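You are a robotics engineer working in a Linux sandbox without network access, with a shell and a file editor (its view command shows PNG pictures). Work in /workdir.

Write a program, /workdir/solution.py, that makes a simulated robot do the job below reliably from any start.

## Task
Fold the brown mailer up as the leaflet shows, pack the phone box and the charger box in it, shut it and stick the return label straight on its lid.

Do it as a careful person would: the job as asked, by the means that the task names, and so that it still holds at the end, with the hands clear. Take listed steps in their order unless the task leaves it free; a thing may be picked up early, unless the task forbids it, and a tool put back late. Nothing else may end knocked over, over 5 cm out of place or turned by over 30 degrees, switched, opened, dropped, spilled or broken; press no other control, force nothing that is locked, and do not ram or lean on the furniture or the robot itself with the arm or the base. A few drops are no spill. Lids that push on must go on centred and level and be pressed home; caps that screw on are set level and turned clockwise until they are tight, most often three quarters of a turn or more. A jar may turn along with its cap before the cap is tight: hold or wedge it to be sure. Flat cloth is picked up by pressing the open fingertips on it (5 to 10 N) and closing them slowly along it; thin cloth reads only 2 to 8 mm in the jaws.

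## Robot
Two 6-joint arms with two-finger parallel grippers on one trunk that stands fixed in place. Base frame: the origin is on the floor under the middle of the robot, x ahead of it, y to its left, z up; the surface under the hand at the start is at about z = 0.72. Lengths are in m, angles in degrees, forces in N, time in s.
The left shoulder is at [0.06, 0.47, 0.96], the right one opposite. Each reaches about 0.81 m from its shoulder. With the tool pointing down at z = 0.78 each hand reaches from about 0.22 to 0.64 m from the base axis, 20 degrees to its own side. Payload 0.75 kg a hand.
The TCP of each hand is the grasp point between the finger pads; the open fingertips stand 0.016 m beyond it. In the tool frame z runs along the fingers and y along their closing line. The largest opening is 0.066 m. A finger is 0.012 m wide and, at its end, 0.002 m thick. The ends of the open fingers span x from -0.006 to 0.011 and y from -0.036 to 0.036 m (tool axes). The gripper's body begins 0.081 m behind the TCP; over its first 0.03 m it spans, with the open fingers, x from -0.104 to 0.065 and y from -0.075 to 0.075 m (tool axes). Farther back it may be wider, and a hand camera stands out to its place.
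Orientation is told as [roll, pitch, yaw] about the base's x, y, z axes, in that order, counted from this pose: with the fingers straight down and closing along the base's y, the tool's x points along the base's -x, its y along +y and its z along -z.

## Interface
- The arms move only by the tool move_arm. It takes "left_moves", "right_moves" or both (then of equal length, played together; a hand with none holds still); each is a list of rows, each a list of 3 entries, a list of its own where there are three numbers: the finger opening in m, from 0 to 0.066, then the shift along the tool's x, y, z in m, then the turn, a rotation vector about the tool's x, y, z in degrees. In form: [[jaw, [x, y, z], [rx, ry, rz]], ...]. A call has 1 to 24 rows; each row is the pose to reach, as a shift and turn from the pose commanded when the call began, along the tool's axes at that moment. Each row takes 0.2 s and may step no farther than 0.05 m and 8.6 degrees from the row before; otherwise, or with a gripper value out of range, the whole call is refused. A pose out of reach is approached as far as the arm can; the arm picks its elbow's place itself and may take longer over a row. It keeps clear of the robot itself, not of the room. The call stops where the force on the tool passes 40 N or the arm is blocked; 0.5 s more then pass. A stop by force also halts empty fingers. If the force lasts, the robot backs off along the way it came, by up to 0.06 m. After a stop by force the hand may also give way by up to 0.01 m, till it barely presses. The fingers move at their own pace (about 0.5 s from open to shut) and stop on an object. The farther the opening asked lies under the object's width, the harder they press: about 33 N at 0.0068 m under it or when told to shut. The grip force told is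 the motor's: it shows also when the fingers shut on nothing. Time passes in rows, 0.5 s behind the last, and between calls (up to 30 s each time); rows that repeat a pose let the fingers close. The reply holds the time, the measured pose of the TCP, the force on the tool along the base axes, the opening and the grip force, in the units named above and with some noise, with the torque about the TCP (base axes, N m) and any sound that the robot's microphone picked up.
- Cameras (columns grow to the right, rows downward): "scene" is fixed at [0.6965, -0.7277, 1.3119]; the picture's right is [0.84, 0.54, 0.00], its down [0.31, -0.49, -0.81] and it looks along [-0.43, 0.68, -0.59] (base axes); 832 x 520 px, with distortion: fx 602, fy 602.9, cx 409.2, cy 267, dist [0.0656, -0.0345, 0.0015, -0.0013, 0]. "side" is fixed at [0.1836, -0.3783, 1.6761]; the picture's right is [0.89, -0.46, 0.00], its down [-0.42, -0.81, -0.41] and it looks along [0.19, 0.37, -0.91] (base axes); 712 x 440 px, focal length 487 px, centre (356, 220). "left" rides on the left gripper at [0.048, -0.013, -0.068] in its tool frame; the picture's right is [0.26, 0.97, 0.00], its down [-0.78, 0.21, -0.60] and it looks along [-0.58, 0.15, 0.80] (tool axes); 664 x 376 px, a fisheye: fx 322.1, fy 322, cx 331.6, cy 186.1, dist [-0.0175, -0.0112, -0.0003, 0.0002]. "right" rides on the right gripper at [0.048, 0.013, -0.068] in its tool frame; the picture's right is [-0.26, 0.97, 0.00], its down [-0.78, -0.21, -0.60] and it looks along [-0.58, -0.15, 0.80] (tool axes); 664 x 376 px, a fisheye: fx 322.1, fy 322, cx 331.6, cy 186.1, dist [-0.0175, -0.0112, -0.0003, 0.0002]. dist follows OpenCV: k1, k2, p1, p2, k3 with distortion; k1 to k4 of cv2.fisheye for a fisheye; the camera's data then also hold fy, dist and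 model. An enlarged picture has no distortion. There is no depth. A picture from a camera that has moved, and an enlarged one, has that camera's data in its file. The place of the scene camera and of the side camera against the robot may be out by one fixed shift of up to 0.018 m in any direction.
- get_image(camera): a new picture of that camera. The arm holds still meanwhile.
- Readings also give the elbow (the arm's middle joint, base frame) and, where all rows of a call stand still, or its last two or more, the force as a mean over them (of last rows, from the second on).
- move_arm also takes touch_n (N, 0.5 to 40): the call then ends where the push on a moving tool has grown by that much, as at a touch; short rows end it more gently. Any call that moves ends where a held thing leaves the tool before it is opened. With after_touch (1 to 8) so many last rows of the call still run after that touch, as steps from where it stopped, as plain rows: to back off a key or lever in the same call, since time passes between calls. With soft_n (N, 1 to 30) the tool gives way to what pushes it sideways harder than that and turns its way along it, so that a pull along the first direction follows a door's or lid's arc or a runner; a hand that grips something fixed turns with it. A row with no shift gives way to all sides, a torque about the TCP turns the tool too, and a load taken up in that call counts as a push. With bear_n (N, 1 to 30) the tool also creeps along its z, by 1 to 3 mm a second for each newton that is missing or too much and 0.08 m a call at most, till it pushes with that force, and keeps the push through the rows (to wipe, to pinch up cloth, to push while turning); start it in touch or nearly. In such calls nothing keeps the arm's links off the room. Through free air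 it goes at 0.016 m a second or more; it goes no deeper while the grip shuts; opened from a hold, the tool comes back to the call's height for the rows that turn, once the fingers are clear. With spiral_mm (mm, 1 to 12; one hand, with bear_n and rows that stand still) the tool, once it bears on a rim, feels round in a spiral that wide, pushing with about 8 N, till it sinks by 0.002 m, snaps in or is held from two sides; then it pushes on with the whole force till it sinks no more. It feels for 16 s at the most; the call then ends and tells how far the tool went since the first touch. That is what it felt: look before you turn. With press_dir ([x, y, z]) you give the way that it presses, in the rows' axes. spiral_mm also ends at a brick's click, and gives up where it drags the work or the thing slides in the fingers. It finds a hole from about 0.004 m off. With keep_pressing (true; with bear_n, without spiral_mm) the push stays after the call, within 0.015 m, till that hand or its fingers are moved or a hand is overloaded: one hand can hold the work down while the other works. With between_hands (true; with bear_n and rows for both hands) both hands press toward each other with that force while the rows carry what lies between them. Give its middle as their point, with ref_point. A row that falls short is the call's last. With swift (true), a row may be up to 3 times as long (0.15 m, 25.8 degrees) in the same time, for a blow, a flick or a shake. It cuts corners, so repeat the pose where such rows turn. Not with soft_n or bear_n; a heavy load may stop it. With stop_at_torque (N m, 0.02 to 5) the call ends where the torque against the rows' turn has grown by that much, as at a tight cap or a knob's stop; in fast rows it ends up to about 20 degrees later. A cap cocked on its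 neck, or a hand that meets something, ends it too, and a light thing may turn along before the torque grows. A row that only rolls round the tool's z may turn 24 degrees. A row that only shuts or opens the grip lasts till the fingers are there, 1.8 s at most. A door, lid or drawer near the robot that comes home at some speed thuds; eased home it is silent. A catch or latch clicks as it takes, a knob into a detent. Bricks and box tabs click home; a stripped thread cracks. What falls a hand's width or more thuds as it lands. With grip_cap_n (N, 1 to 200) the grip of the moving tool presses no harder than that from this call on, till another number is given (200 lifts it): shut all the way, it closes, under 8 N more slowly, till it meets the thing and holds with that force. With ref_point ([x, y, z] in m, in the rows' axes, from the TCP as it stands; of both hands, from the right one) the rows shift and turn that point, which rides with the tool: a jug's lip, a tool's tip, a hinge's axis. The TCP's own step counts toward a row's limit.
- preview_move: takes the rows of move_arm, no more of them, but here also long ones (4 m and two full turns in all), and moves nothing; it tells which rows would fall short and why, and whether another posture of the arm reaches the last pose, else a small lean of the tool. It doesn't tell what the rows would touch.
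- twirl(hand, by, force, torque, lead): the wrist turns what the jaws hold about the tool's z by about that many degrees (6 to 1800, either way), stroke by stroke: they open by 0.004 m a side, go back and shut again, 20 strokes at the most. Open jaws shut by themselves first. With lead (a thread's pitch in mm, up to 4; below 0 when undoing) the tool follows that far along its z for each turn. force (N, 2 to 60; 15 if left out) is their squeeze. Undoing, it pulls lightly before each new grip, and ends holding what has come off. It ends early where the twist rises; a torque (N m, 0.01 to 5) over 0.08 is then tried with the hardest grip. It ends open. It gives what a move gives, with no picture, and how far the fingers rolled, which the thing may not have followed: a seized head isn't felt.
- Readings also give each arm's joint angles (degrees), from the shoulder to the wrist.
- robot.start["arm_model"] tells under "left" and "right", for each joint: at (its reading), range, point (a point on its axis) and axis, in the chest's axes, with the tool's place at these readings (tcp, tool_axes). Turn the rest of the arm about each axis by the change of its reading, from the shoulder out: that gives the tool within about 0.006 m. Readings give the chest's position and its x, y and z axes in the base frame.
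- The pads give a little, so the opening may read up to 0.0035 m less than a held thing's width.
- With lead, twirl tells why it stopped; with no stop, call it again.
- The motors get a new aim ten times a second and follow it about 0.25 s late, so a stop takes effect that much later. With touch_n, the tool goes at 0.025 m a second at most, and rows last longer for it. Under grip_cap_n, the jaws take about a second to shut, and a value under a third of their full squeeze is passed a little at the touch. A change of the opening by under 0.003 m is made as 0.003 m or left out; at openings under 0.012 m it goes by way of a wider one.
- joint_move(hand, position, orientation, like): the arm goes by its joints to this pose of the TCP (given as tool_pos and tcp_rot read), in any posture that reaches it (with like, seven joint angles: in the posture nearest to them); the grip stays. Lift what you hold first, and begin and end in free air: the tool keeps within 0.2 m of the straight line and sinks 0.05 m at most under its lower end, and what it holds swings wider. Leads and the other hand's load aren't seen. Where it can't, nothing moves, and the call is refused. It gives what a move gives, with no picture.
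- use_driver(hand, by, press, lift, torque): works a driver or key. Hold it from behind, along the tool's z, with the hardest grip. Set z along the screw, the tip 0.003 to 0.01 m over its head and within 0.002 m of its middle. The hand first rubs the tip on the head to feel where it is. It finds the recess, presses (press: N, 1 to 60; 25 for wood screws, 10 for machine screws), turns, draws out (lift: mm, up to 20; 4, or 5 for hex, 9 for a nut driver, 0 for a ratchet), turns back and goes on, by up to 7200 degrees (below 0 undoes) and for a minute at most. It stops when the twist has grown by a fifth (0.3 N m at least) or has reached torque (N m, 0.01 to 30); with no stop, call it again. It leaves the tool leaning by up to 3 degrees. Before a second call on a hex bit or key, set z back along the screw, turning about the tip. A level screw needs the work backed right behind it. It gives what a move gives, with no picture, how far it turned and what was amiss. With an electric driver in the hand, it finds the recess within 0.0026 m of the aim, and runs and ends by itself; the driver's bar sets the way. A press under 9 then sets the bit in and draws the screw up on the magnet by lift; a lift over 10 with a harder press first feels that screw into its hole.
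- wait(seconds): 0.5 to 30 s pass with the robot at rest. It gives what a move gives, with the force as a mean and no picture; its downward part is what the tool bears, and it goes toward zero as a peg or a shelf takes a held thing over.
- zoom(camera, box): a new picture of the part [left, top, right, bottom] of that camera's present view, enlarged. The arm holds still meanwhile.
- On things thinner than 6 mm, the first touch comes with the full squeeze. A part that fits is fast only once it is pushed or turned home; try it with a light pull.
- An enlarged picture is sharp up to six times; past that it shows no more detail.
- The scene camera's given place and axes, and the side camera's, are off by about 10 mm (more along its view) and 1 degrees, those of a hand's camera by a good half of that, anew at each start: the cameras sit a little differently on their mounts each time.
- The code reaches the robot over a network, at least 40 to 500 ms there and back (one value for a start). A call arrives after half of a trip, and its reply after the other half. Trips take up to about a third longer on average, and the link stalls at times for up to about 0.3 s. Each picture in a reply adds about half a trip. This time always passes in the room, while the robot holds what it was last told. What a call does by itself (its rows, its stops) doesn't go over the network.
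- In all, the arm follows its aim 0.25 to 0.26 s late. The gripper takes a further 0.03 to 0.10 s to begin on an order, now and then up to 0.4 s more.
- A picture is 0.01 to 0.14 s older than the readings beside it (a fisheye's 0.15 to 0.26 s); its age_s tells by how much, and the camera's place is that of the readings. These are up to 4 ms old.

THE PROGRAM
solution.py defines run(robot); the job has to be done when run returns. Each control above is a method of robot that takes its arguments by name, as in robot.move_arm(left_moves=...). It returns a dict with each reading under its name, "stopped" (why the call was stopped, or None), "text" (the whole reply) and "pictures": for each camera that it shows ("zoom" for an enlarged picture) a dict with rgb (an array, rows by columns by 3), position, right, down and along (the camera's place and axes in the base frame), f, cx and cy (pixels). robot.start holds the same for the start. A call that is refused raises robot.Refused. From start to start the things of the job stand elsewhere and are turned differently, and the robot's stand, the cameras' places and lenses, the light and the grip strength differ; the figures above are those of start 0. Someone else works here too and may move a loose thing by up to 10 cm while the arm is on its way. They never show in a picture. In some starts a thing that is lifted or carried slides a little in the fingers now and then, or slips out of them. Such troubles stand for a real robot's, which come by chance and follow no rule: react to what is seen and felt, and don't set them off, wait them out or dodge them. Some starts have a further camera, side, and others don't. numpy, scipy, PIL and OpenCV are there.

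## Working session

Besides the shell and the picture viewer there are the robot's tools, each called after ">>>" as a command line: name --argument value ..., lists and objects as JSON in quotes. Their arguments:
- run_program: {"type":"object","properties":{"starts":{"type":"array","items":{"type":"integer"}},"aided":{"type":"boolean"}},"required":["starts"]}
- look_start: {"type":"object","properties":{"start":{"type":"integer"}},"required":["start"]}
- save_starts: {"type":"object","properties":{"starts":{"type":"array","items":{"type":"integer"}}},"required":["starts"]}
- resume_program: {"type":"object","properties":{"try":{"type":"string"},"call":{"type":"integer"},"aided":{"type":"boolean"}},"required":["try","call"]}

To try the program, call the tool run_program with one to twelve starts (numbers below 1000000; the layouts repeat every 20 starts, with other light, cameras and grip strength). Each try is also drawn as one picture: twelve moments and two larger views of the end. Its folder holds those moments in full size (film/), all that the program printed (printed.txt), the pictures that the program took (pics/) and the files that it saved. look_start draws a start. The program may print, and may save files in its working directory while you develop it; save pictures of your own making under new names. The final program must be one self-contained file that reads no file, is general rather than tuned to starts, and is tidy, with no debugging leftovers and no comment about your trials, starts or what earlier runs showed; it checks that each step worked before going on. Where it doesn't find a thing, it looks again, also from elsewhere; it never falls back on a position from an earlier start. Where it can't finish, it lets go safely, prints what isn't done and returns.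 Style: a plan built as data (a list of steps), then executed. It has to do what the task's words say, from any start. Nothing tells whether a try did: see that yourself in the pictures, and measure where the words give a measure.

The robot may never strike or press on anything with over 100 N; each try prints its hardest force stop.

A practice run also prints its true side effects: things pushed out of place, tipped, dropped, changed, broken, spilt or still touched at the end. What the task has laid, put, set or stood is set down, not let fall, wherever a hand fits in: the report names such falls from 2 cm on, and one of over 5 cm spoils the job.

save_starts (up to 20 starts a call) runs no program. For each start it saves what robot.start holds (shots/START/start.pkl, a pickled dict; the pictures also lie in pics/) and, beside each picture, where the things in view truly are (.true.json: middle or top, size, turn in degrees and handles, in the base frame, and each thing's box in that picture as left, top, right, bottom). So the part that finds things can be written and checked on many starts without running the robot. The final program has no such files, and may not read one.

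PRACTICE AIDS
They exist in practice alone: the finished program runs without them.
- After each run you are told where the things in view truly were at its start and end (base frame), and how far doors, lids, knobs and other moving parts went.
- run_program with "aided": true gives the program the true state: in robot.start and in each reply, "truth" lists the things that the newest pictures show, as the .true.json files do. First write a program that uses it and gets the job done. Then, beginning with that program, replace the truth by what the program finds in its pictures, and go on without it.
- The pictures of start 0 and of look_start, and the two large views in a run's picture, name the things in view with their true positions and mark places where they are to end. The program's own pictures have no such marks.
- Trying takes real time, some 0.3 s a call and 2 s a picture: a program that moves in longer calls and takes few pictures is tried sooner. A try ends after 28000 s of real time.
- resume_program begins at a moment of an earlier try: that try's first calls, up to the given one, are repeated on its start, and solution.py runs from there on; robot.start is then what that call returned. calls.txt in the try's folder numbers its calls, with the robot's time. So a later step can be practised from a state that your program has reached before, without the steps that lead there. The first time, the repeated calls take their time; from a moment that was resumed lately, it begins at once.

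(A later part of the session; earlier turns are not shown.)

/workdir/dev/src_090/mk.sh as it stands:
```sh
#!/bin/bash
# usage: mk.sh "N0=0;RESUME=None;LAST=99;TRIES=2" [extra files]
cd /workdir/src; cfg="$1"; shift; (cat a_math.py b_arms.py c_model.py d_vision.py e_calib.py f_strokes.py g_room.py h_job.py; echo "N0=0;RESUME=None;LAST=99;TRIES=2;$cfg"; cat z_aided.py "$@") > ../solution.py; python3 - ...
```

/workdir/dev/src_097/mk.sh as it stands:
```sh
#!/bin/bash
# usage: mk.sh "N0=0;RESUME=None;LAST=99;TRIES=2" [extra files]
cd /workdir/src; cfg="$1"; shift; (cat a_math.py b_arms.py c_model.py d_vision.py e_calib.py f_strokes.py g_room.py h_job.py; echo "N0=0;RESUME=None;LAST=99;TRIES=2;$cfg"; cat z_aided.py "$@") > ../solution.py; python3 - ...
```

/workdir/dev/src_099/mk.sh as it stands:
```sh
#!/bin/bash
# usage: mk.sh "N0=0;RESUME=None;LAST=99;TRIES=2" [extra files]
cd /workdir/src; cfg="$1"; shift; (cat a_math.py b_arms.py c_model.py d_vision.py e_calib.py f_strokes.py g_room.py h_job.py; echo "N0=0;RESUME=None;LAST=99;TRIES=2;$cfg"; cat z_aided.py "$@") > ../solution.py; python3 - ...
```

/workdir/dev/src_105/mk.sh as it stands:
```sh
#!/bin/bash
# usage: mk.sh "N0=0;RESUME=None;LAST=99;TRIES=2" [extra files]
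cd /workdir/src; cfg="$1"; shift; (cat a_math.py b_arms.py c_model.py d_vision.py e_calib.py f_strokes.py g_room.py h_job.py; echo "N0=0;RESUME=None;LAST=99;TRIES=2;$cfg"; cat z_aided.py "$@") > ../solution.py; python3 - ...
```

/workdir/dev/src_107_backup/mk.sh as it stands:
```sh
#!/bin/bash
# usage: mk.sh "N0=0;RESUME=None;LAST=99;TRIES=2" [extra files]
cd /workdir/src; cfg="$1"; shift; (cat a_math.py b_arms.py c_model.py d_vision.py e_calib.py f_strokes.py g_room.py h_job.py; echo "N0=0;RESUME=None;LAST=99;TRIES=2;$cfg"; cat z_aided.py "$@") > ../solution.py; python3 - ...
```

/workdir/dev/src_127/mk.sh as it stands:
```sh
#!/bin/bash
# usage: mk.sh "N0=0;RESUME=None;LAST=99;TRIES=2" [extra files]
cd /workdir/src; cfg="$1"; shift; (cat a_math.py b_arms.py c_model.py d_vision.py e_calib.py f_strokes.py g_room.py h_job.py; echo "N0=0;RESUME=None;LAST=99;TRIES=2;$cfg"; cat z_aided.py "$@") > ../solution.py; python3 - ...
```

View /workdir/pics/t.png

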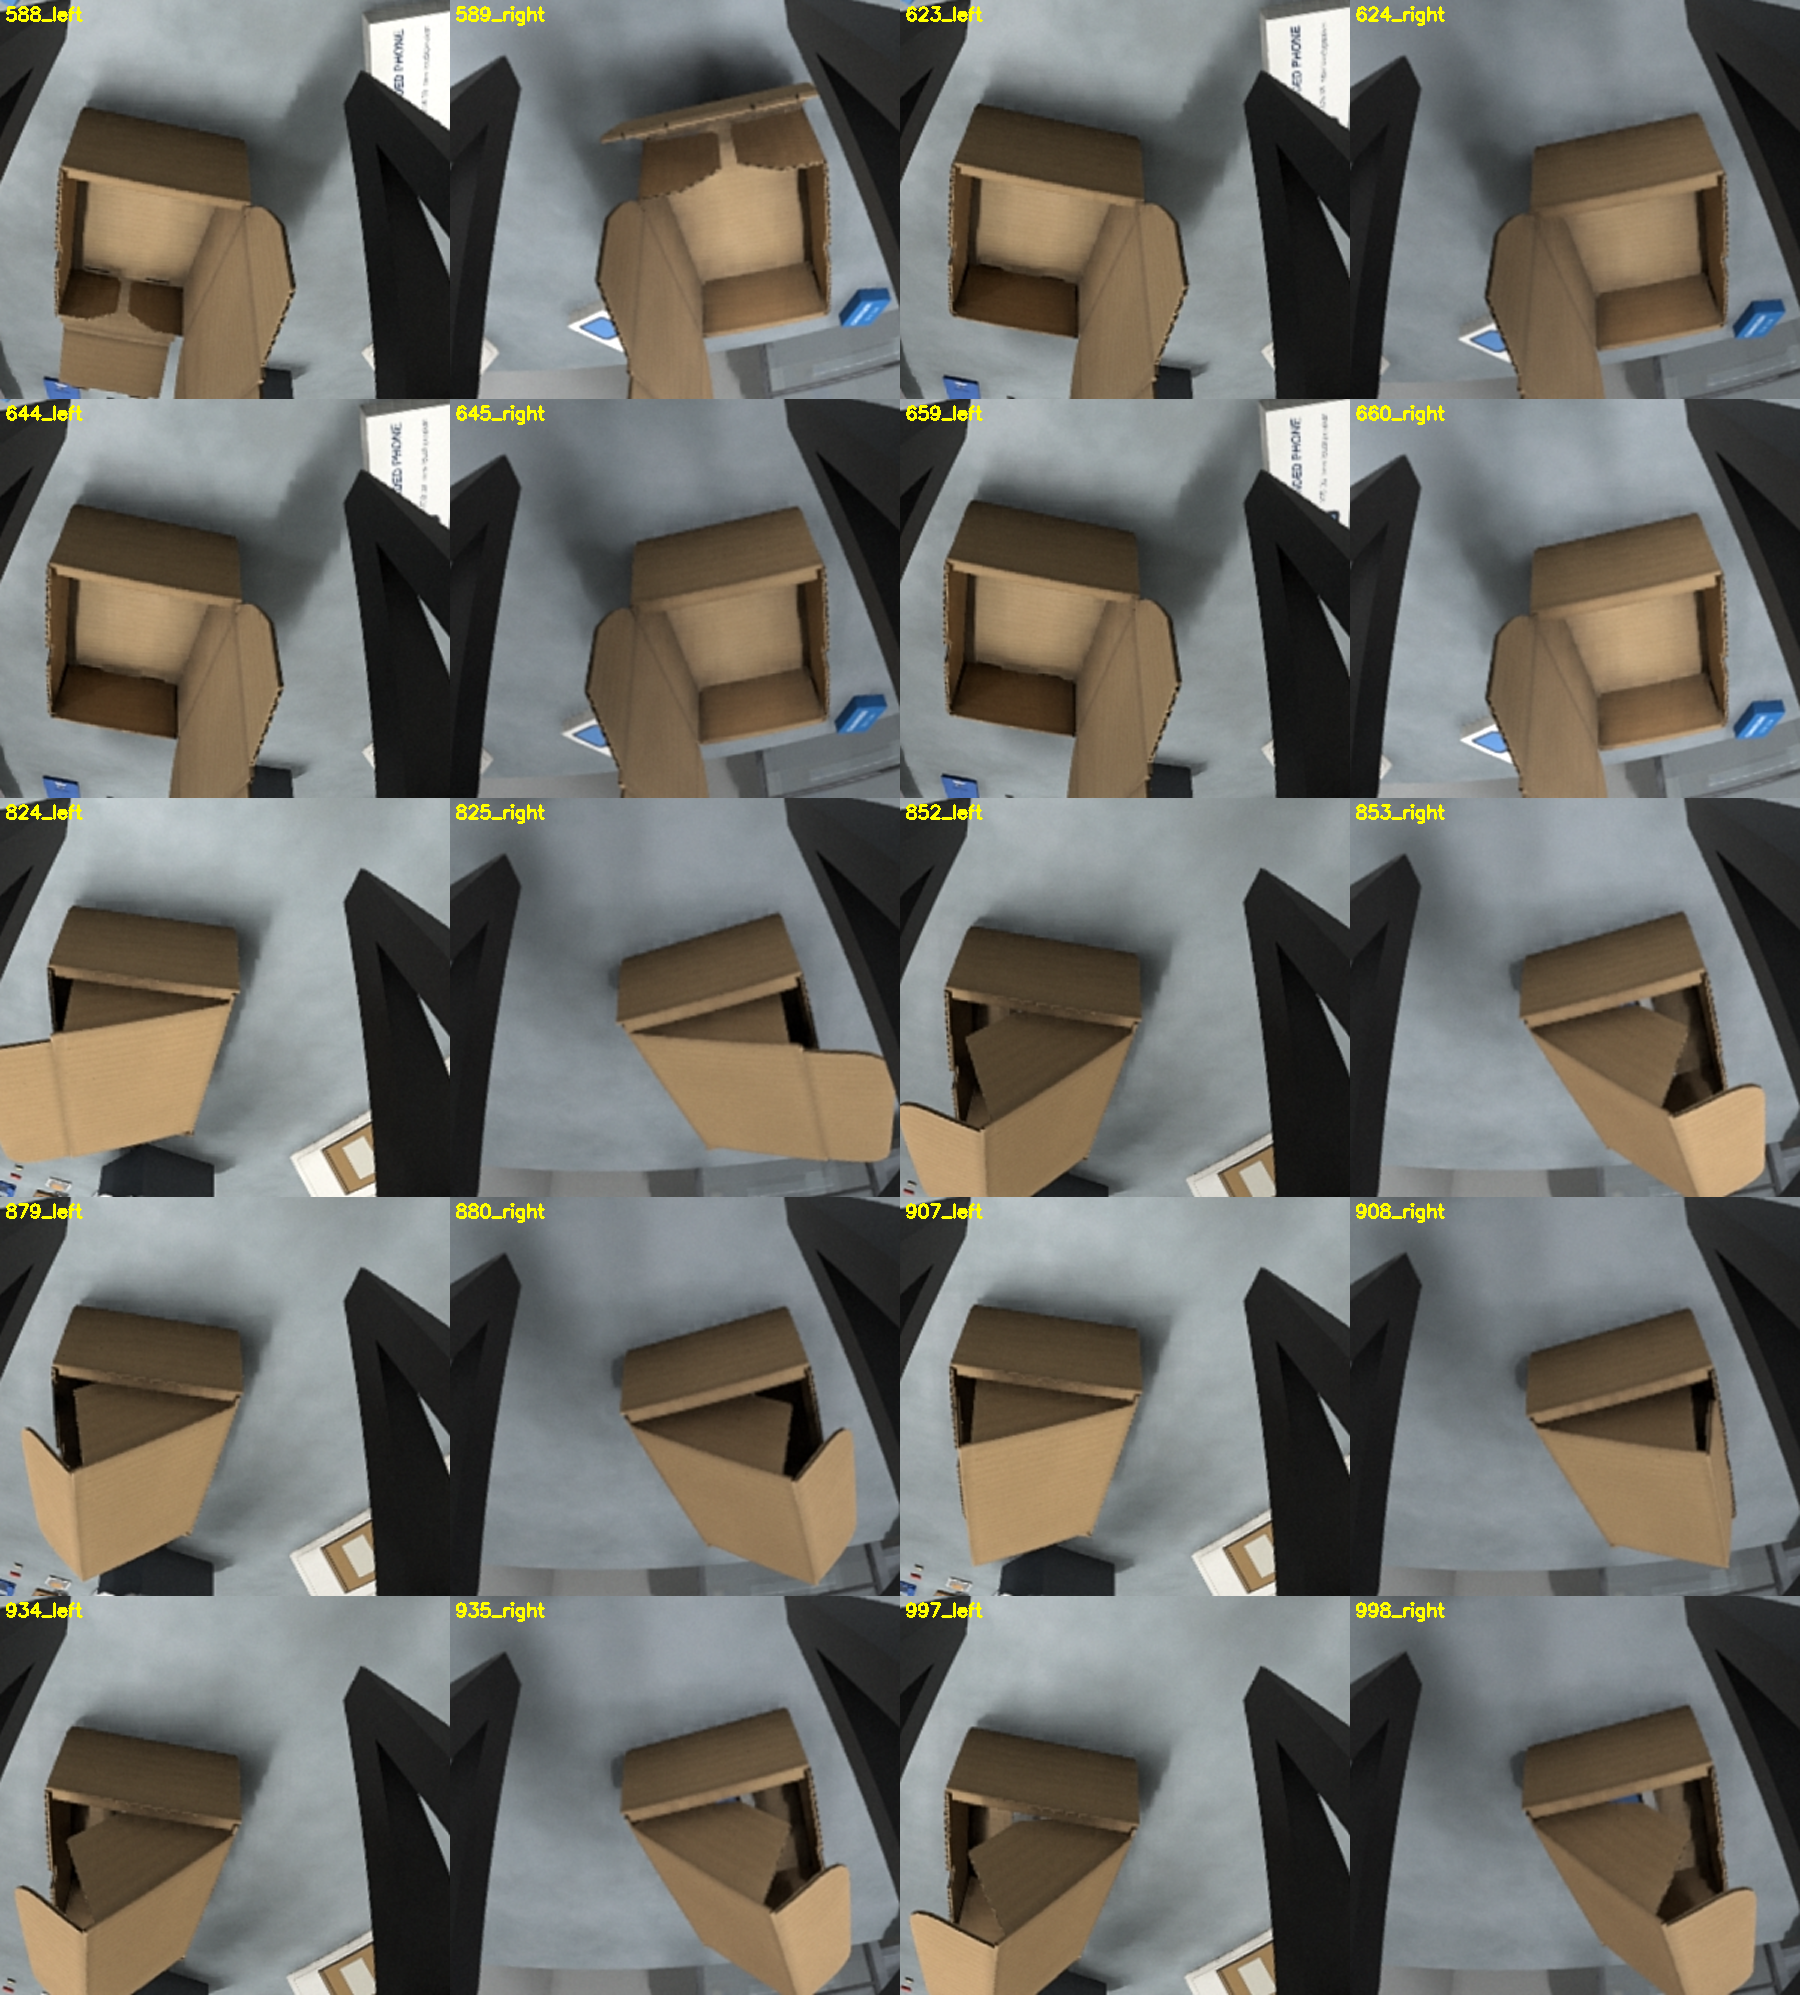

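```bash
cd /workdir/src; ./mk.sh "TRIES=9"
```

```text
(no output)
```

>>> run_program --starts '[329,334,409,429,400,401,402,403,406,408,410,413]' --aided true

```text
start 329: the program ran to its end; ended at 1584 s after 982 calls; force stops 0; side effects: none; picture: runs/129_start329/film.png
truly, at the start (base frame, m): brown mailer middle [0.342, -0.013, 0.721], turned -113.0 degrees; phone box middle [0.529, 0.198, 0.729], turned 114.0 degrees; brown mailer inside top [0.345, -0.015, 0.723], turned -113.0 degrees; charger box middle [0.266, 0.251, 0.729], turned -116.0 degrees; return label middle [0.485, -0.296, 0.795], turned -103.0 degrees; brown mailer left front ear middle [0.309, 0.13, 0.721], turned to -0.0 degrees (shut 90.0, open 0.0); brown mailer left outer wall middle [0.391, 0.105, 0.721], turned to -0.0 degrees (shut 90.0, open 0.0); brown mailer left wall top middle [0.403, 0.136, 0.721], turned to 0.0 degrees (shut 90.0, open 0.0); brown mailer left inner wall middle [0.416, 0.165, 0.721], turned to 0.0 degrees (shut 90.0, open 0.0); brown mailer right back ear middle [0.374, -0.156, 0.721], turned to 0.0 degrees (shut 90.0, open 0.0); brown mailer right lid wing middle [0.458, -0.179, 0.721], turned to 0.0 degrees (shut 90.0, open 0.0); brown mailer front wall middle [0.262, 0.02, 0.721], turned to 0.0 degrees (shut 90.0, open 0.0); brown mailer right outer wall middle [0.292, -0.131, 0.721], turned to -0.0 degrees (shut 90.0, open 0.0); brown mailer right wall top middle [0.28, -0.162, 0.721], turned to 0.0 degrees (shut 90.0, open 0.0); brown mailer right inner wall middle [0.267, -0.191, 0.721], turned to 0.0 degrees (shut 90.0, open 0.0); brown mailer left back ear middle [0.466, 0.065, 0.721], turned to 0.0 degrees (shut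 90.0, open 0.0)
truly, at the end (base frame, m): brown mailer middle [0.413, -0.004, 0.721], turned -87.0 degrees; phone box middle [0.424, -0.003, 0.732], turned 93.0 degrees; brown mailer inside top [0.417, -0.004, 0.723], turned -87.0 degrees; charger box middle [0.414, -0.001, 0.75], turned -88.0 degrees; return label middle [0.413, -0.025, 0.78], turned -87.0 degrees; label feeder middle [0.526, -0.306, 0.757], turned -103.0 degrees; brown mailer left wall top middle [0.409, 0.091, 0.781], turned to 90.1 degrees (shut 90.0, open 0.0); brown mailer right wall top middle [0.417, -0.099, 0.78], turned to 91.4 degrees (shut 90.0, open 0.0); brown mailer left outer wall middle [0.408, 0.094, 0.751], turned to 89.5 degrees (shut 90.0, open 0.0); brown mailer right outer wall middle [0.417, -0.103, 0.751], turned to 89.5 degrees (shut 90.0, open 0.0); brown mailer left lid wing middle [0.41, 0.083, 0.757], turned to 88.9 degrees (shut 90.0, open 0.0); brown mailer left inner wall middle [0.409, 0.087, 0.751], turned to 89.2 degrees (shut 90.0, open 0.0); brown mailer right lid wing middle [0.417, -0.091, 0.756], turned to 88.9 degrees (shut 90.0, open 0.0); brown mailer right inner wall middle [0.417, -0.095, 0.751], turned to 87.9 degrees (shut 90.0, open 0.0); brown mailer left back ear middle [0.44, 0.092, 0.749], turned to 89.5 degrees (shut 90.0, open 0.0); brown mailer left front ear middle [0.377, 0.089, 0.75], turned to 89.5 degrees (shut 90.0, open 0.0)
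truly, parts that move: brown mailer left front ear turns from 90 (shut) to 0 (open) degrees: -0 at the start, -20.7 to 166.2 on the way, 89.5 at the end; brown mailer left outer wall turns from 90 (shut) to 0 (open) degrees: -0 at the start, -3.6 to 91.3 on the way, 89.5 at the end; brown mailer left wall top turns from 90 (shut) to 0 (open) degrees: 0 at the start, -0.9 to 91.3 on the way, 90.1 at the end; brown mailer left inner wall turns from 90 (shut) to 0 (open) degrees: 0 at the start, 0 to 109.9 on the way, 89.2 at the end; brown mailer right back ear turns from 90 (shut) to 0 (open) degrees: 0 at the start, -26 to 172 on the way, 90 at the end; brown mailer right lid wing turns from 90 (shut) to 0 (open) degrees: 0 at the start, 0 to 96.8 on the way, 88.9 at the end; brown mailer front wall turns from 90 (shut) to 0 (open) degrees: 0 at the start, 0 to 146.4 on the way, 89.4 at the end; brown mailer right outer wall turns from 90 (shut) to 0 (open) degrees: -0 at the start, -0.2 to 90.5 on the way, 89.5 at the end
DONE @ 982
real 1050

start 334: the program ran to its end; ended at 1585 s after 992 calls; force stops 0; side effects: none; picture: runs/129_start334/film.png
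truly, at the start (base frame, m): brown mailer middle [0.276, 0.034, 0.721], turned -64.0 degrees; phone box middle [0.5, 0.26, 0.729], turned 172.0 degrees; brown mailer inside top [0.279, 0.036, 0.723], turned -64.0 degrees; charger box middle [0.534, 0.361, 0.729], turned -98.0 degrees; return label middle [0.308, -0.256, 0.795], turned -99.0 degrees; brown mailer right outer wall middle [0.332, -0.081, 0.721], turned to -0.0 degrees (shut 90.0, open 0.0); brown mailer right wall top middle [0.347, -0.11, 0.721], turned to 0.0 degrees (shut 90.0, open 0.0); brown mailer left lid wing middle [0.381, 0.207, 0.721], turned to 0.0 degrees (shut 90.0, open 0.0); brown mailer right inner wall middle [0.361, -0.139, 0.721], turned to 0.0 degrees (shut 90.0, open 0.0); brown mailer right back ear middle [0.405, -0.036, 0.721], turned to 0.0 degrees (shut 90.0, open 0.0); brown mailer right front ear middle [0.253, -0.111, 0.721], turned to -0.0 degrees (shut 90.0, open 0.0); label feeder middle [0.351, -0.263, 0.757], turned -99.0 degrees; brown mailer back wall middle [0.353, 0.072, 0.721], turned to -0.0 degrees (shut 90.0, open 0.0); brown mailer front wall middle [0.199, -0.004, 0.721], turned to 0.0 degrees (shut 90.0, open 0.0); brown mailer right lid wing middle [0.477, 0.013, 0.721], turned to 0.0 degrees (shut 90.0, open 0.0); brown mailer left back ear middle [0.298, 0.179, 0.721], turned to 0.0 degrees (shut 90.0, open 0.0)
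truly, at the end (base frame, m): brown mailer middle [0.411, 0.021, 0.721], turned -72.0 degrees; phone box middle [0.421, 0.025, 0.732], turned 109.0 degrees; brown mailer inside top [0.415, 0.023, 0.723], turned -72.0 degrees; charger box middle [0.413, 0.024, 0.75], turned -73.0 degrees; return label middle [0.416, -0.002, 0.78], turned -68.0 degrees; label feeder middle [0.351, -0.263, 0.757], turned -99.0 degrees; brown mailer right wall top middle [0.441, -0.069, 0.78], turned to 94.1 degrees (shut 90.0, open 0.0); brown mailer left wall top middle [0.381, 0.112, 0.781], turned to 88.4 degrees (shut 90.0, open 0.0); brown mailer right outer wall middle [0.442, -0.072, 0.751], turned to 89.6 degrees (shut 90.0, open 0.0); brown mailer right front ear middle [0.411, -0.079, 0.75], turned to 89.5 degrees (shut 90.0, open 0.0); brown mailer right lid wing middle [0.439, -0.062, 0.757], turned to 88.2 degrees (shut 90.0, open 0.0); brown mailer left outer wall middle [0.38, 0.115, 0.751], turned to 89.5 degrees (shut 90.0, open 0.0); brown mailer right inner wall middle [0.44, -0.066, 0.751], turned to 85.9 degrees (shut 90.0, open 0.0); brown mailer left back ear middle [0.411, 0.121, 0.749], turned to 89.8 degrees (shut 90.0, open 0.0); brown mailer left lid wing middle [0.384, 0.104, 0.757], turned to 88.9 degrees (shut 90.0, open 0.0); brown mailer left inner wall middle [0.382, 0.108, 0.752], turned to 90.9 degrees (shut 90.0, open 0.0)
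truly, parts that move: brown mailer right outer wall turns from 90 (shut) to 0 (open) degrees: -0 at the start, -3.3 to 90.4 on the way, 89.6 at the end; brown mailer right wall top turns from 90 (shut) to 0 (open) degrees: 0 at the start, -0.5 to 97.7 on the way, 94.1 at the end; brown mailer left lid wing turns from 90 (shut) to 0 (open) degrees: 0 at the start, -0.2 to 94.5 on the way, 88.9 at the end; brown mailer right inner wall turns from 90 (shut) to 0 (open) degrees: 0 at the start, 0 to 112.7 on the way, 85.9 at the end; brown mailer right back ear turns from 90 (shut) to 0 (open) degrees: 0 at the start, -19.9 to 165.3 on the way, 89.5 at the end; brown mailer right front ear turns from 90 (shut) to 0 (open) degrees: -0 at the start, -27.9 to 171.1 on the way, 89.5 at the end; brown mailer back wall turns from 90 (shut) to 0 (open) degrees: -0 at the start, -0.4 to 91.3 on the way, 90.9 at the end; brown mailer front wall turns from 90 (shut) to 0 (open) degrees: 0 at the start, 0 to 146.4 on the way, 89.4 at the end
The label lies 5 degrees askew.
DONE @ 992
real 1079

start 409: the program ran to its end; ended at 1618 s after 905 calls; force stops 0; side effects: none; picture: runs/129_start409/film.png
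truly, at the start (base frame, m): brown mailer middle [0.342, -0.013, 0.721], turned -113.0 degrees; phone box middle [0.529, 0.198, 0.729], turned 114.0 degrees; brown mailer inside top [0.345, -0.015, 0.723], turned -113.0 degrees; charger box middle [0.266, 0.251, 0.729], turned -116.0 degrees; return label middle [0.485, -0.296, 0.795], turned -103.0 degrees; brown mailer right back ear middle [0.374, -0.156, 0.721], turned to 0.0 degrees (shut 90.0, open 0.0); brown mailer back wall middle [0.421, -0.046, 0.721], turned to -0.0 degrees (shut 90.0, open 0.0); brown mailer right lid wing middle [0.458, -0.179, 0.721], turned to 0.0 degrees (shut 90.0, open 0.0); brown mailer lid middle [0.499, -0.078, 0.721], turned to -0.0 degrees (shut 90.0, open 0.0); brown mailer right outer wall middle [0.292, -0.131, 0.721], turned to -0.0 degrees (shut 90.0, open 0.0); brown mailer right wall top middle [0.28, -0.162, 0.721], turned to 0.0 degrees (shut 90.0, open 0.0); brown mailer right inner wall middle [0.267, -0.191, 0.721], turned to 0.0 degrees (shut 90.0, open 0.0); brown mailer left inner wall middle [0.416, 0.165, 0.721], turned to 0.0 degrees (shut 90.0, open 0.0); brown mailer left wall top middle [0.403, 0.136, 0.721], turned to 0.0 degrees (shut 90.0, open 0.0); brown mailer tuck flap middle [0.573, -0.109, 0.721], turned to -0.0 degrees (shut 90.0, open 0.0); brown mailer left outer wall middle [0.391, 0.105, 0.721], turned to -0.0 degrees (shut 90.0, open 0.0)
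truly, at the end (base frame, m): brown mailer middle [0.411, -0.004, 0.721], turned -89.0 degrees; phone box middle [0.421, -0.001, 0.732], turned 93.0 degrees; brown mailer inside top [0.415, -0.003, 0.723], turned -89.0 degrees; charger box middle [0.413, -0.003, 0.75], turned -88.0 degrees; return label middle [0.416, -0.025, 0.78], turned -90.0 degrees; label feeder middle [0.526, -0.306, 0.757], turned -103.0 degrees; brown mailer left wall top middle [0.409, 0.092, 0.78], turned to 92.4 degrees (shut 90.0, open 0.0); brown mailer right wall top middle [0.414, -0.099, 0.78], turned to 93.9 degrees (shut 90.0, open 0.0); brown mailer left outer wall middle [0.409, 0.095, 0.751], turned to 89.5 degrees (shut 90.0, open 0.0); brown mailer right outer wall middle [0.414, -0.102, 0.751], turned to 89.6 degrees (shut 90.0, open 0.0); brown mailer left lid wing middle [0.41, 0.084, 0.757], turned to 88.9 degrees (shut 90.0, open 0.0); brown mailer left inner wall middle [0.409, 0.088, 0.751], turned to 86.9 degrees (shut 90.0, open 0.0); brown mailer left back ear middle [0.44, 0.092, 0.749], turned to 89.6 degrees (shut 90.0, open 0.0); brown mailer left front ear middle [0.377, 0.091, 0.75], turned to 89.5 degrees (shut 90.0, open 0.0); brown mailer right lid wing middle [0.414, -0.091, 0.757], turned to 88.1 degrees (shut 90.0, open 0.0); brown mailer right inner wall middle [0.413, -0.095, 0.751], turned to 86.2 degrees (shut 90.0, open 0.0)
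truly, parts that move: brown mailer right back ear turns from 90 (shut) to 0 (open) degrees: 0 at the start, -25.4 to 172 on the way, 89.9 at the end; brown mailer back wall turns from 90 (shut) to 0 (open) degrees: -0 at the start, -0.2 to 91.7 on the way, 90.9 at the end; brown mailer right lid wing turns from 90 (shut) to 0 (open) degrees: 0 at the start, -0.5 to 96.6 on the way, 88.1 at the end; brown mailer lid turns from 90 (shut) to 0 (open) degrees: -0 at the start, -2 to 91.5 on the way, 91.5 at the end; brown mailer right outer wall turns from 90 (shut) to 0 (open) degrees: -0 at the start, -0.2 to 90.4 on the way, 89.6 at the end; brown mailer right wall top turns from 90 (shut) to 0 (open) degrees: 0 at the start, -0.4 to 97.2 on the way, 93.9 at the end; brown mailer right inner wall turns from 90 (shut) to 0 (open) degrees: 0 at the start, 0 to 118.4 on the way, 86.2 at the end; brown mailer left inner wall turns from 90 (shut) to 0 (open) degrees: 0 at the start, 0 to 110.2 on the way, 86.9 at the end
DONE @ 905
real 1053

start 429: the program ran to its end; ended at 1614 s after 902 calls; force stops 0; side effects: none; picture: runs/129_start429/film.png
truly, at the start (base frame, m): brown mailer middle [0.342, -0.013, 0.721], turned -113.0 degrees; phone box middle [0.529, 0.198, 0.729], turned 114.0 degrees; brown mailer inside top [0.345, -0.015, 0.723], turned -113.0 degrees; charger box middle [0.266, 0.251, 0.729], turned -116.0 degrees; return label middle [0.485, -0.296, 0.795], turned -103.0 degrees; brown mailer right back ear middle [0.374, -0.156, 0.721], turned to 0.0 degrees (shut 90.0, open 0.0); brown mailer left inner wall middle [0.416, 0.165, 0.721], turned to 0.0 degrees (shut 90.0, open 0.0); brown mailer right lid wing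 middle [0.458, -0.179, 0.721], turned to 0.0 degrees (shut 90.0, open 0.0); brown mailer left wall top middle [0.403, 0.136, 0.721], turned to 0.0 degrees (shut 90.0, open 0.0); brown mailer right outer wall middle [0.292, -0.131, 0.721], turned to -0.0 degrees (shut 90.0, open 0.0); brown mailer back wall middle [0.421, -0.046, 0.721], turned to -0.0 degrees (shut 90.0, open 0.0); brown mailer left outer wall middle [0.391, 0.105, 0.721], turned to -0.0 degrees (shut 90.0, open 0.0); brown mailer right wall top middle [0.28, -0.162, 0.721], turned to 0.0 degrees (shut 90.0, open 0.0); brown mailer left front ear middle [0.309, 0.13, 0.721], turned to -0.0 degrees (shut 90.0, open 0.0); brown mailer lid middle [0.499, -0.078, 0.721], turned to -0.0 degrees (shut 90.0, open 0.0); brown mailer right inner wall middle [0.267, -0.191, 0.721], turned to 0.0 degrees (shut 90.0, open 0.0)
truly, at the end (base frame, m): brown mailer middle [0.409, -0.003, 0.721], turned -89.0 degrees; phone box middle [0.419, -0.002, 0.732], turned 90.0 degrees; brown mailer inside top [0.413, -0.003, 0.723], turned -89.0 degrees; charger box middle [0.409, 0.001, 0.75], turned -89.0 degrees; return label middle [0.412, -0.025, 0.781], turned -92.0 degrees; brown mailer left wall top middle [0.408, 0.092, 0.78], turned to 92.6 degrees (shut 90.0, open 0.0); label feeder middle [0.526, -0.306, 0.757], turned -103.0 degrees; brown mailer right wall top middle [0.41, -0.098, 0.78], turned to 92.7 degrees (shut 90.0, open 0.0); brown mailer left outer wall middle [0.408, 0.095, 0.751], turned to 89.5 degrees (shut 90.0, open 0.0); brown mailer left lid wing middle [0.409, 0.084, 0.757], turned to 88.9 degrees (shut 90.0, open 0.0); brown mailer right outer wall middle [0.41, -0.102, 0.751], turned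 to 89.5 degrees (shut 90.0, open 0.0); brown mailer left inner wall middle [0.409, 0.088, 0.751], turned to 86.8 degrees (shut 90.0, open 0.0); brown mailer left back ear middle [0.44, 0.092, 0.749], turned to 89.5 degrees (shut 90.0, open 0.0); brown mailer left front ear middle [0.377, 0.092, 0.75], turned to 89.5 degrees (shut 90.0, open 0.0); brown mailer right lid wing middle [0.411, -0.09, 0.756], turned to 88.9 degrees (shut 90.0, open 0.0); brown mailer right inner wall middle [0.41, -0.094, 0.751], turned to 86.6 degrees (shut 90.0, open 0.0)
truly, parts that move: brown mailer right back ear turns from 90 (shut) to 0 (open) degrees: 0 at the start, -27 to 162.3 on the way, 89.5 at the end; brown mailer left inner wall turns from 90 (shut) to 0 (open) degrees: 0 at the start, 0 to 110.5 on the way, 86.8 at the end; brown mailer right lid wing turns from 90 (shut) to 0 (open) degrees: 0 at the start, 0 to 97.5 on the way, 88.9 at the end; brown mailer left wall top turns from 90 (shut) to 0 (open) degrees: 0 at the start, -0.4 to 96.9 on the way, 92.6 at the end; brown mailer right outer wall turns from 90 (shut) to 0 (open) degrees: -0 at the start, -0.2 to 90.4 on the way, 89.5 at the end; brown mailer back wall turns from 90 (shut) to 0 (open) degrees: -0 at the start, -0.6 to 92.4 on the way, 91 at the end; brown mailer left outer wall turns from 90 (shut) to 0 (open) degrees: -0 at the start, -3.8 to 90.8 on the way, 89.5 at the end; brown mailer right wall top turns from 90 (shut) to 0 (open) degrees: 0 at the start, 0 to 97.9 on the way, 92.7 at the end
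DONE @ 902
real 1055

start 400: the program ran to its end; ended at 1594 s after 935 calls; force stops 0; side effects: none; picture: runs/129_start400/film.png
truly, at the start (base frame, m): brown mailer middle [0.232, -0.017, 0.721], turned -86.0 degrees; phone box middle [0.59, 0.134, 0.729], turned -25.0 degrees; brown mailer inside top [0.236, -0.017, 0.723], turned -86.0 degrees; charger box middle [0.458, 0.197, 0.729], turned -1.0 degrees; return label middle [0.398, -0.395, 0.795], turned -94.0 degrees; brown mailer left back ear middle [0.309, 0.108, 0.721], turned to 0.0 degrees (shut 90.0, open 0.0); brown mailer left lid wing middle [0.396, 0.102, 0.721], turned to 0.0 degrees (shut 90.0, open 0.0); brown mailer back wall middle [0.318, -0.011, 0.721], turned to -0.0 degrees (shut 90.0, open 0.0); brown mailer lid middle [0.402, -0.006, 0.721], turned to -0.0 degrees (shut 90.0, open 0.0); brown mailer left outer wall middle [0.224, 0.111, 0.721], turned to -0.0 degrees (shut 90.0, open 0.0); brown mailer left wall top middle [0.221, 0.144, 0.721], turned to 0.0 degrees (shut 90.0, open 0.0); brown mailer left inner wall middle [0.219, 0.176, 0.721], turned to 0.0 degrees (shut 90.0, open 0.0); brown mailer right back ear middle [0.324, -0.131, 0.721], turned to 0.0 degrees (shut 90.0, open 0.0); brown mailer tuck flap middle [0.482, -0.001, 0.721], turned to -0.0 degrees (shut 90.0, open 0.0); brown mailer right outer wall middle [0.24, -0.145, 0.721], turned to -0.0 degrees (shut 90.0, open 0.0); brown mailer right wall top middle [0.242, -0.178, 0.721], turned to 0.0 degrees (shut 90.0, open 0.0)
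truly, at the end (base frame, m): brown mailer middle [0.403, 0.001, 0.721], turned -89.0 degrees; phone box middle [0.411, -0.003, 0.732], turned -89.0 degrees; brown mailer inside top [0.407, 0.001, 0.723], turned -89.0 degrees; charger box middle [0.403, 0.004, 0.75], turned -88.0 degrees; return label middle [0.406, -0.021, 0.78], turned -88.0 degrees; brown mailer right wall top middle [0.406, -0.094, 0.78], turned to 93.0 degrees (shut 90.0, open 0.0); brown mailer left wall top middle [0.401, 0.096, 0.781], turned to 90.4 degrees (shut 90.0, open 0.0); label feeder middle [0.441, -0.398, 0.757], turned -94.0 degrees; brown mailer right outer wall middle [0.406, -0.098, 0.751], turned to 89.5 degrees (shut 90.0, open 0.0); brown mailer left outer wall middle [0.401, 0.099, 0.751], turned to 89.5 degrees (shut 90.0, open 0.0); brown mailer right lid wing middle [0.406, -0.086, 0.756], turned to 88.9 degrees (shut 90.0, open 0.0); brown mailer right front ear middle [0.374, -0.095, 0.75], turned to 89.5 degrees (shut 90.0, open 0.0); brown mailer right inner wall middle [0.405, -0.09, 0.751], turned to 86.4 degrees (shut 90.0, open 0.0); brown mailer left lid wing middle [0.402, 0.088, 0.757], turned to 88.9 degrees (shut 90.0, open 0.0); brown mailer left inner wall middle [0.401, 0.092, 0.751], turned to 88.9 degrees (shut 90.0, open 0.0); brown mailer right back ear middle [0.437, -0.093, 0.749], turned to 89.5 degrees (shut 90.0, open 0.0)
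truly, parts that move: brown mailer left back ear turns from 90 (shut) to 0 (open) degrees: 0 at the start, -18.6 to 172 on the way, 90 at the end; brown mailer left lid wing turns from 90 (shut) to 0 (open) degrees: 0 at the start, -1 to 96.2 on the way, 88.9 at the end; brown mailer back wall turns from 90 (shut) to 0 (open) degrees: -0 at the start, -0.4 to 92.2 on the way, 91 at the end; brown mailer lid turns from 90 (shut) to 0 (open) degrees: -0 at the start, -5.6 to 91.4 on the way, 91.4 at the end; brown mailer left outer wall turns from 90 (shut) to 0 (open) degrees: -0 at the start, -3.8 to 91 on the way, 89.5 at the end; brown mailer left wall top turns from 90 (shut) to 0 (open) degrees: 0 at the start, -1.3 to 97.1 on the way, 90.4 at the end; brown mailer left inner wall turns from 90 (shut) to 0 (open) degrees: 0 at the start, 0 to 119.2 on the way, 88.9 at the end; brown mailer right back ear turns from 90 (shut) to 0 (open) degrees: 0 at the start, -27 to 153.5 on the way, 89.5 at the end
DONE @ 935
real 1080

start 401: the program ran to its end; ended at 1663 s after 953 calls; force stops 0; side effects: none; picture: runs/129_start401/film.png
truly, at the start (base frame, m): brown mailer middle [0.282, -0.057, 0.721], turned -65.0 degrees; phone box middle [0.543, 0.196, 0.729], turned -96.0 degrees; brown mailer inside top [0.286, -0.056, 0.723], turned -65.0 degrees; charger box middle [0.353, 0.224, 0.729], turned -21.0 degrees; return label middle [0.373, -0.357, 0.795], turned -66.0 degrees; brown mailer right wall top middle [0.349, -0.203, 0.721], turned to 0.0 degrees (shut 90.0, open 0.0); brown mailer right inner wall middle [0.363, -0.233, 0.721], turned to 0.0 degrees (shut 90.0, open 0.0); brown mailer right outer wall middle [0.335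, -0.173, 0.721], turned to -0.0 degrees (shut 90.0, open 0.0); label feeder middle [0.412, -0.34, 0.757], turned -66.0 degrees; brown mailer right back ear middle [0.409, -0.131, 0.721], turned to 0.0 degrees (shut 90.0, open 0.0); brown mailer left back ear middle [0.309, 0.087, 0.721], turned to 0.0 degrees (shut 90.0, open 0.0); brown mailer left lid wing middle [0.392, 0.113, 0.721], turned to 0.0 degrees (shut 90.0, open 0.0); brown mailer right front ear middle [0.255, -0.201, 0.721], turned to -0.0 degrees (shut 90.0, open 0.0); brown mailer left wall top middle [0.215, 0.089, 0.721], turned to 0.0 degrees (shut 90.0, open 0.0); brown mailer left inner wall middle [0.201, 0.118, 0.721], turned to 0.0 degrees (shut 90.0, open 0.0); brown mailer left outer wall middle [0.228, 0.059, 0.721], turned to -0.0 degrees (shut 90.0, open 0.0)
truly, at the end (base frame, m): brown mailer middle [0.401, -0.001, 0.721], turned -80.0 degrees; phone box middle [0.411, 0.0, 0.732], turned -80.0 degrees; brown mailer inside top [0.405, 0.0, 0.723], turned -80.0 degrees; charger box middle [0.402, 0.0, 0.75], turned -80.0 degrees; return label middle [0.408, -0.026, 0.78], turned -80.0 degrees; label feeder middle [0.412, -0.34, 0.757], turned -66.0 degrees; brown mailer left wall top middle [0.385, 0.093, 0.78], turned to 92.8 degrees (shut 90.0, open 0.0); brown mailer right wall top middle [0.418, -0.095, 0.78], turned to 93.1 degrees (shut 90.0, open 0.0); brown mailer left outer wall middle [0.384, 0.096, 0.751], turned to 89.5 degrees (shut 90.0, open 0.0); brown mailer right outer wall middle [0.418, -0.098, 0.751], turned to 89.6 degrees (shut 90.0, open 0.0); brown mailer left lid wing middle [0.387, 0.085, 0.757], turned to 88.9 degrees (shut 90.0, open 0.0); brown mailer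 left inner wall middle [0.385, 0.089, 0.751], turned to 86.5 degrees (shut 90.0, open 0.0); brown mailer left back ear middle [0.415, 0.098, 0.749], turned to 89.5 degrees (shut 90.0, open 0.0); brown mailer right lid wing middle [0.417, -0.087, 0.756], turned to 88.9 degrees (shut 90.0, open 0.0); brown mailer right inner wall middle [0.417, -0.091, 0.751], turned to 86.2 degrees (shut 90.0, open 0.0); brown mailer right front ear middle [0.386, -0.1, 0.75], turned to 89.5 degrees (shut 90.0, open 0.0)
truly, parts that move: brown mailer right wall top turns from 90 (shut) to 0 (open) degrees: 0 at the start, -0.5 to 97.4 on the way, 93.1 at the end; brown mailer right inner wall turns from 90 (shut) to 0 (open) degrees: 0 at the start, 0 to 119.6 on the way, 86.2 at the end; brown mailer right outer wall turns from 90 (shut) to 0 (open) degrees: -0 at the start, -2.8 to 90.4 on the way, 89.6 at the end; brown mailer right back ear turns from 90 (shut) to 0 (open) degrees: 0 at the start, -18.5 to 172 on the way, 89.9 at the end; brown mailer left back ear turns from 90 (shut) to 0 (open) degrees: 0 at the start, -27.1 to 172 on the way, 89.5 at the end; brown mailer left lid wing turns from 90 (shut) to 0 (open) degrees: 0 at the start, -0.1 to 96.7 on the way, 88.9 at the end; brown mailer right front ear turns from 90 (shut) to 0 (open) degrees: -0 at the start, -26.5 to 168 on the way, 89.5 at the end; brown mailer left wall top turns from 90 (shut) to 0 (open) degrees: 0 at the start, -0.2 to 94.9 on the way, 92.8 at the end
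DONE @ 953
real 1106

start 402: the program ran to its end; ended at 1554 s after 935 calls; force stops 0; side effects: none; picture: runs/129_start402/film.png
truly, at the start (base frame, m): brown mailer middle [0.263, -0.011, 0.721], turned -106.0 degrees; phone box middle [0.521, 0.186, 0.729], turned -61.0 degrees; brown mailer inside top [0.267, -0.012, 0.723], turned -106.0 degrees; charger box middle [0.412, 0.263, 0.729], turned -58.0 degrees; return label middle [0.425, -0.266, 0.795], turned -121.0 degrees; brown mailer left wall top middle [0.307, 0.143, 0.721], turned to 0.0 degrees (shut 90.0, open 0.0); brown mailer left inner wall middle [0.316, 0.174, 0.721], turned to 0.0 degrees (shut 90.0, open 0.0); brown mailer left outer wall middle [0.298, 0.112, 0.721], turned to -0.0 degrees (shut 90.0, open 0.0); brown mailer left back ear middle [0.377, 0.081, 0.721], turned to 0.0 degrees (shut 90.0, open 0.0); brown mailer left front ear middle [0.214, 0.127, 0.721], turned to -0.0 degrees (shut 90.0, open 0.0); brown mailer right back ear middle [0.311, -0.15, 0.721], turned to 0.0 degrees (shut 90.0, open 0.0); brown mailer left lid wing middle [0.457, 0.046, 0.721], turned to 0.0 degrees (shut 90.0, open 0.0); brown mailer right lid wing middle [0.397, -0.163, 0.721], turned to 0.0 degrees (shut 90.0, open 0.0); brown mailer back wall middle [0.346, -0.035, 0.721], turned to -0.0 degrees (shut 90.0, open 0.0); brown mailer right outer wall middle [0.227, -0.134, 0.721], turned to -0.0 degrees (shut 90.0, open 0.0); brown mailer right wall top middle [0.218, -0.166, 0.721], turned to 0.0 degrees (shut 90.0, open 0.0)
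truly, at the end (base frame, m): brown mailer middle [0.41, -0.009, 0.721], turned -86.0 degrees; phone box middle [0.421, -0.01, 0.732], turned -86.0 degrees; charger box middle [0.41, -0.007, 0.75], turned -85.0 degrees; return label middle [0.413, -0.031, 0.78], turned -85.0 degrees; label feeder middle [0.462, -0.288, 0.757], turned -121.0 degrees; brown mailer right wall top middle [0.418, -0.103, 0.78], turned to 93.0 degrees (shut 90.0, open 0.0); brown mailer left wall top middle [0.403, 0.086, 0.78], turned to 91.9 degrees (shut 90.0, open 0.0); brown mailer right outer wall middle [0.418, -0.107, 0.751], turned to 89.5 degrees (shut 90.0, open 0.0); brown mailer right lid wing middle [0.418, -0.096, 0.756], turned to 88.9 degrees (shut 90.0, open 0.0); brown mailer left outer wall middle [0.403, 0.09, 0.751], turned to 89.5 degrees (shut 90.0, open 0.0); brown mailer right inner wall middle [0.418, -0.1, 0.751], turned to 86.3 degrees (shut 90.0, open 0.0); brown mailer right back ear middle [0.449, -0.101, 0.749], turned to 89.5 degrees (shut 90.0, open 0.0); brown mailer left lid wing middle [0.404, 0.079, 0.757], turned to 88.9 degrees (shut 90.0, open 0.0); brown mailer left inner wall middle [0.403, 0.083, 0.751], turned to 87.4 degrees (shut 90.0, open 0.0); brown mailer left back ear middle [0.434, 0.089, 0.749], turned to 89.5 degrees (shut 90.0, open 0.0); brown mailer left front ear middle [0.371, 0.084, 0.75], turned to 89.5 degrees (shut 90.0, open 0.0)
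truly, parts that move: brown mailer left wall top turns from 90 (shut) to 0 (open) degrees: 0 at the start, -0.1 to 95.8 on the way, 91.9 at the end; brown mailer left inner wall turns from 90 (shut) to 0 (open) degrees: 0 at the start, 0 to 109.7 on the way, 87.4 at the end; brown mailer left outer wall turns from 90 (shut) to 0 (open) degrees: -0 at the start, -0.2 to 90.5 on the way, 89.5 at the end; brown mailer left back ear turns from 90 (shut) to 0 (open) degrees: 0 at the start, -27.1 to 172 on the way, 89.5 at the end; brown mailer left front ear turns from 90 (shut) to 0 (open) degrees: -0 at the start, -24.2 to 165.6 on the way, 89.5 at the end; brown mailer right back ear turns from 90 (shut) to 0 (open) degrees: 0 at the start, -16 to 157.4 on the way, 89.5 at the end; brown mailer left lid wing turns from 90 (shut) to 0 (open) degrees: 0 at the start, 0 to 95.2 on the way, 88.9 at the end; brown mailer right lid wing turns from 90 (shut) to 0 (open) degrees: 0 at the start, -0.3 to 96.5 on the way, 88.9 at the end
DONE @ 935
real 1068

start 403: the program ran to its end; ended at 1871 s after 982 calls; force stops 0; side effects: none; picture: runs/129_start403/film.png
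truly, at the start (base frame, m): brown mailer middle [0.291, 0.025, 0.721], turned -67.0 degrees; phone box middle [0.612, 0.268, 0.729], turned 71.0 degrees; brown mailer inside top [0.295, 0.027, 0.723], turned -67.0 degrees; charger box middle [0.291, 0.282, 0.729], turned -110.0 degrees; return label middle [0.421, -0.241, 0.795], turned -73.0 degrees; brown mailer right outer wall middle [0.341, -0.092, 0.721], turned to -0.0 degrees (shut 90.0, open 0.0); brown mailer right wall top middle [0.354, -0.123, 0.721], turned to 0.0 degrees (shut 90.0, open 0.0); brown mailer right back ear middle [0.416, -0.052, 0.721], turned to 0.0 degrees (shut 90.0, open 0.0); brown mailer right inner wall middle [0.367, -0.152, 0.721], turned to 0.0 degrees (shut 90.0, open 0.0); brown mailer right front ear middle [0.26, -0.118, 0.721], turned to -0.0 degrees (shut 90.0, open 0.0); brown mailer back wall middle [0.37, 0.059, 0.721], turned to -0.0 degrees (shut 90.0, open 0.0); brown mailer front wall middle [0.212, -0.008, 0.721], turned to 0.0 degrees (shut 90.0, open 0.0); label feeder middle [0.462, -0.228, 0.757], turned -73.0 degrees; brown mailer right lid wing middle [0.491, -0.007, 0.721], turned to 0.0 degrees (shut 90.0, open 0.0); brown mailer left lid wing middle [0.406, 0.192, 0.721], turned to 0.0 degrees (shut 90.0, open 0.0); brown mailer left back ear middle [0.322, 0.169, 0.721], turned to 0.0 degrees (shut 90.0, open 0.0)
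truly, at the end (base frame, m): brown mailer middle [0.408, 0.005, 0.721], turned -90.0 degrees; phone box middle [0.419, 0.005, 0.732], turned 89.0 degrees; charger box middle [0.407, 0.008, 0.75], turned -91.0 degrees; return label middle [0.409, -0.017, 0.78], turned -90.0 degrees; label feeder middle [0.463, -0.228, 0.757], turned -73.0 degrees; brown mailer right wall top middle [0.408, -0.09, 0.78], turned to 93.5 degrees (shut 90.0, open 0.0); brown mailer left wall top middle [0.409, 0.1, 0.78], turned to 91.7 degrees (shut 90.0, open 0.0); brown mailer right outer wall middle [0.408, -0.094, 0.751], turned to 89.5 degrees (shut 90.0, open 0.0); brown mailer left outer wall middle [0.409, 0.104, 0.751], turned to 89.5 degrees (shut 90.0, open 0.0); silver charging socket middle [0.355, -0.355, 0.722], turned -90.0 degrees; brown mailer right lid wing middle [0.408, -0.082, 0.756], turned to 88.9 degrees (shut 90.0, open 0.0); brown mailer right front ear middle [0.376, -0.09, 0.75], turned to 89.5 degrees (shut 90.0, open 0.0); brown mailer right inner wall middle [0.408, -0.086, 0.751], turned to 85.8 degrees (shut 90.0, open 0.0); brown mailer left lid wing middle [0.409, 0.092, 0.757], turned to 88.9 degrees (shut 90.0, open 0.0); brown mailer left inner wall middle [0.409, 0.096, 0.751], turned to 87.6 degrees (shut 90.0, open 0.0); brown mailer left front ear middle [0.377, 0.1, 0.75], turned to 89.5 degrees (shut 90.0, open 0.0)
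truly, parts that move: brown mailer right outer wall turns from 90 (shut) to 0 (open) degrees: -0 at the start, -1.9 to 90.4 on the way, 89.5 at the end; brown mailer right wall top turns from 90 (shut) to 0 (open) degrees: 0 at the start, -0.4 to 97.4 on the way, 93.5 at the end; brown mailer right back ear turns from 90 (shut) to 0 (open) degrees: 0 at the start, -14.7 to 148.5 on the way, 89.5 at the end; brown mailer right inner wall turns from 90 (shut) to 0 (open) degrees: 0 at the start, -0.2 to 118.4 on the way, 85.8 at the end; brown mailer right front ear turns from 90 (shut) to 0 (open) degrees: -0 at the start, -20.2 to 165.8 on the way, 89.5 at the end; brown mailer back wall turns from 90 (shut) to 0 (open) degrees: -0 at the start, -0.2 to 92.4 on the way, 91.2 at the end; brown mailer front wall turns from 90 (shut) to 0 (open) degrees: 0 at the start, 0 to 143.6 on the way, 89.2 at the end; brown mailer right lid wing turns from 90 (shut) to 0 (open) degrees: 0 at the start, -0.5 to 94.7 on the way, 88.9 at the end
DONE @ 982
real 1219

start 406: the program ran to its end; ended at 1677 s after 901 calls; force stops 0; side effects: none; picture: runs/129_start406/film.png
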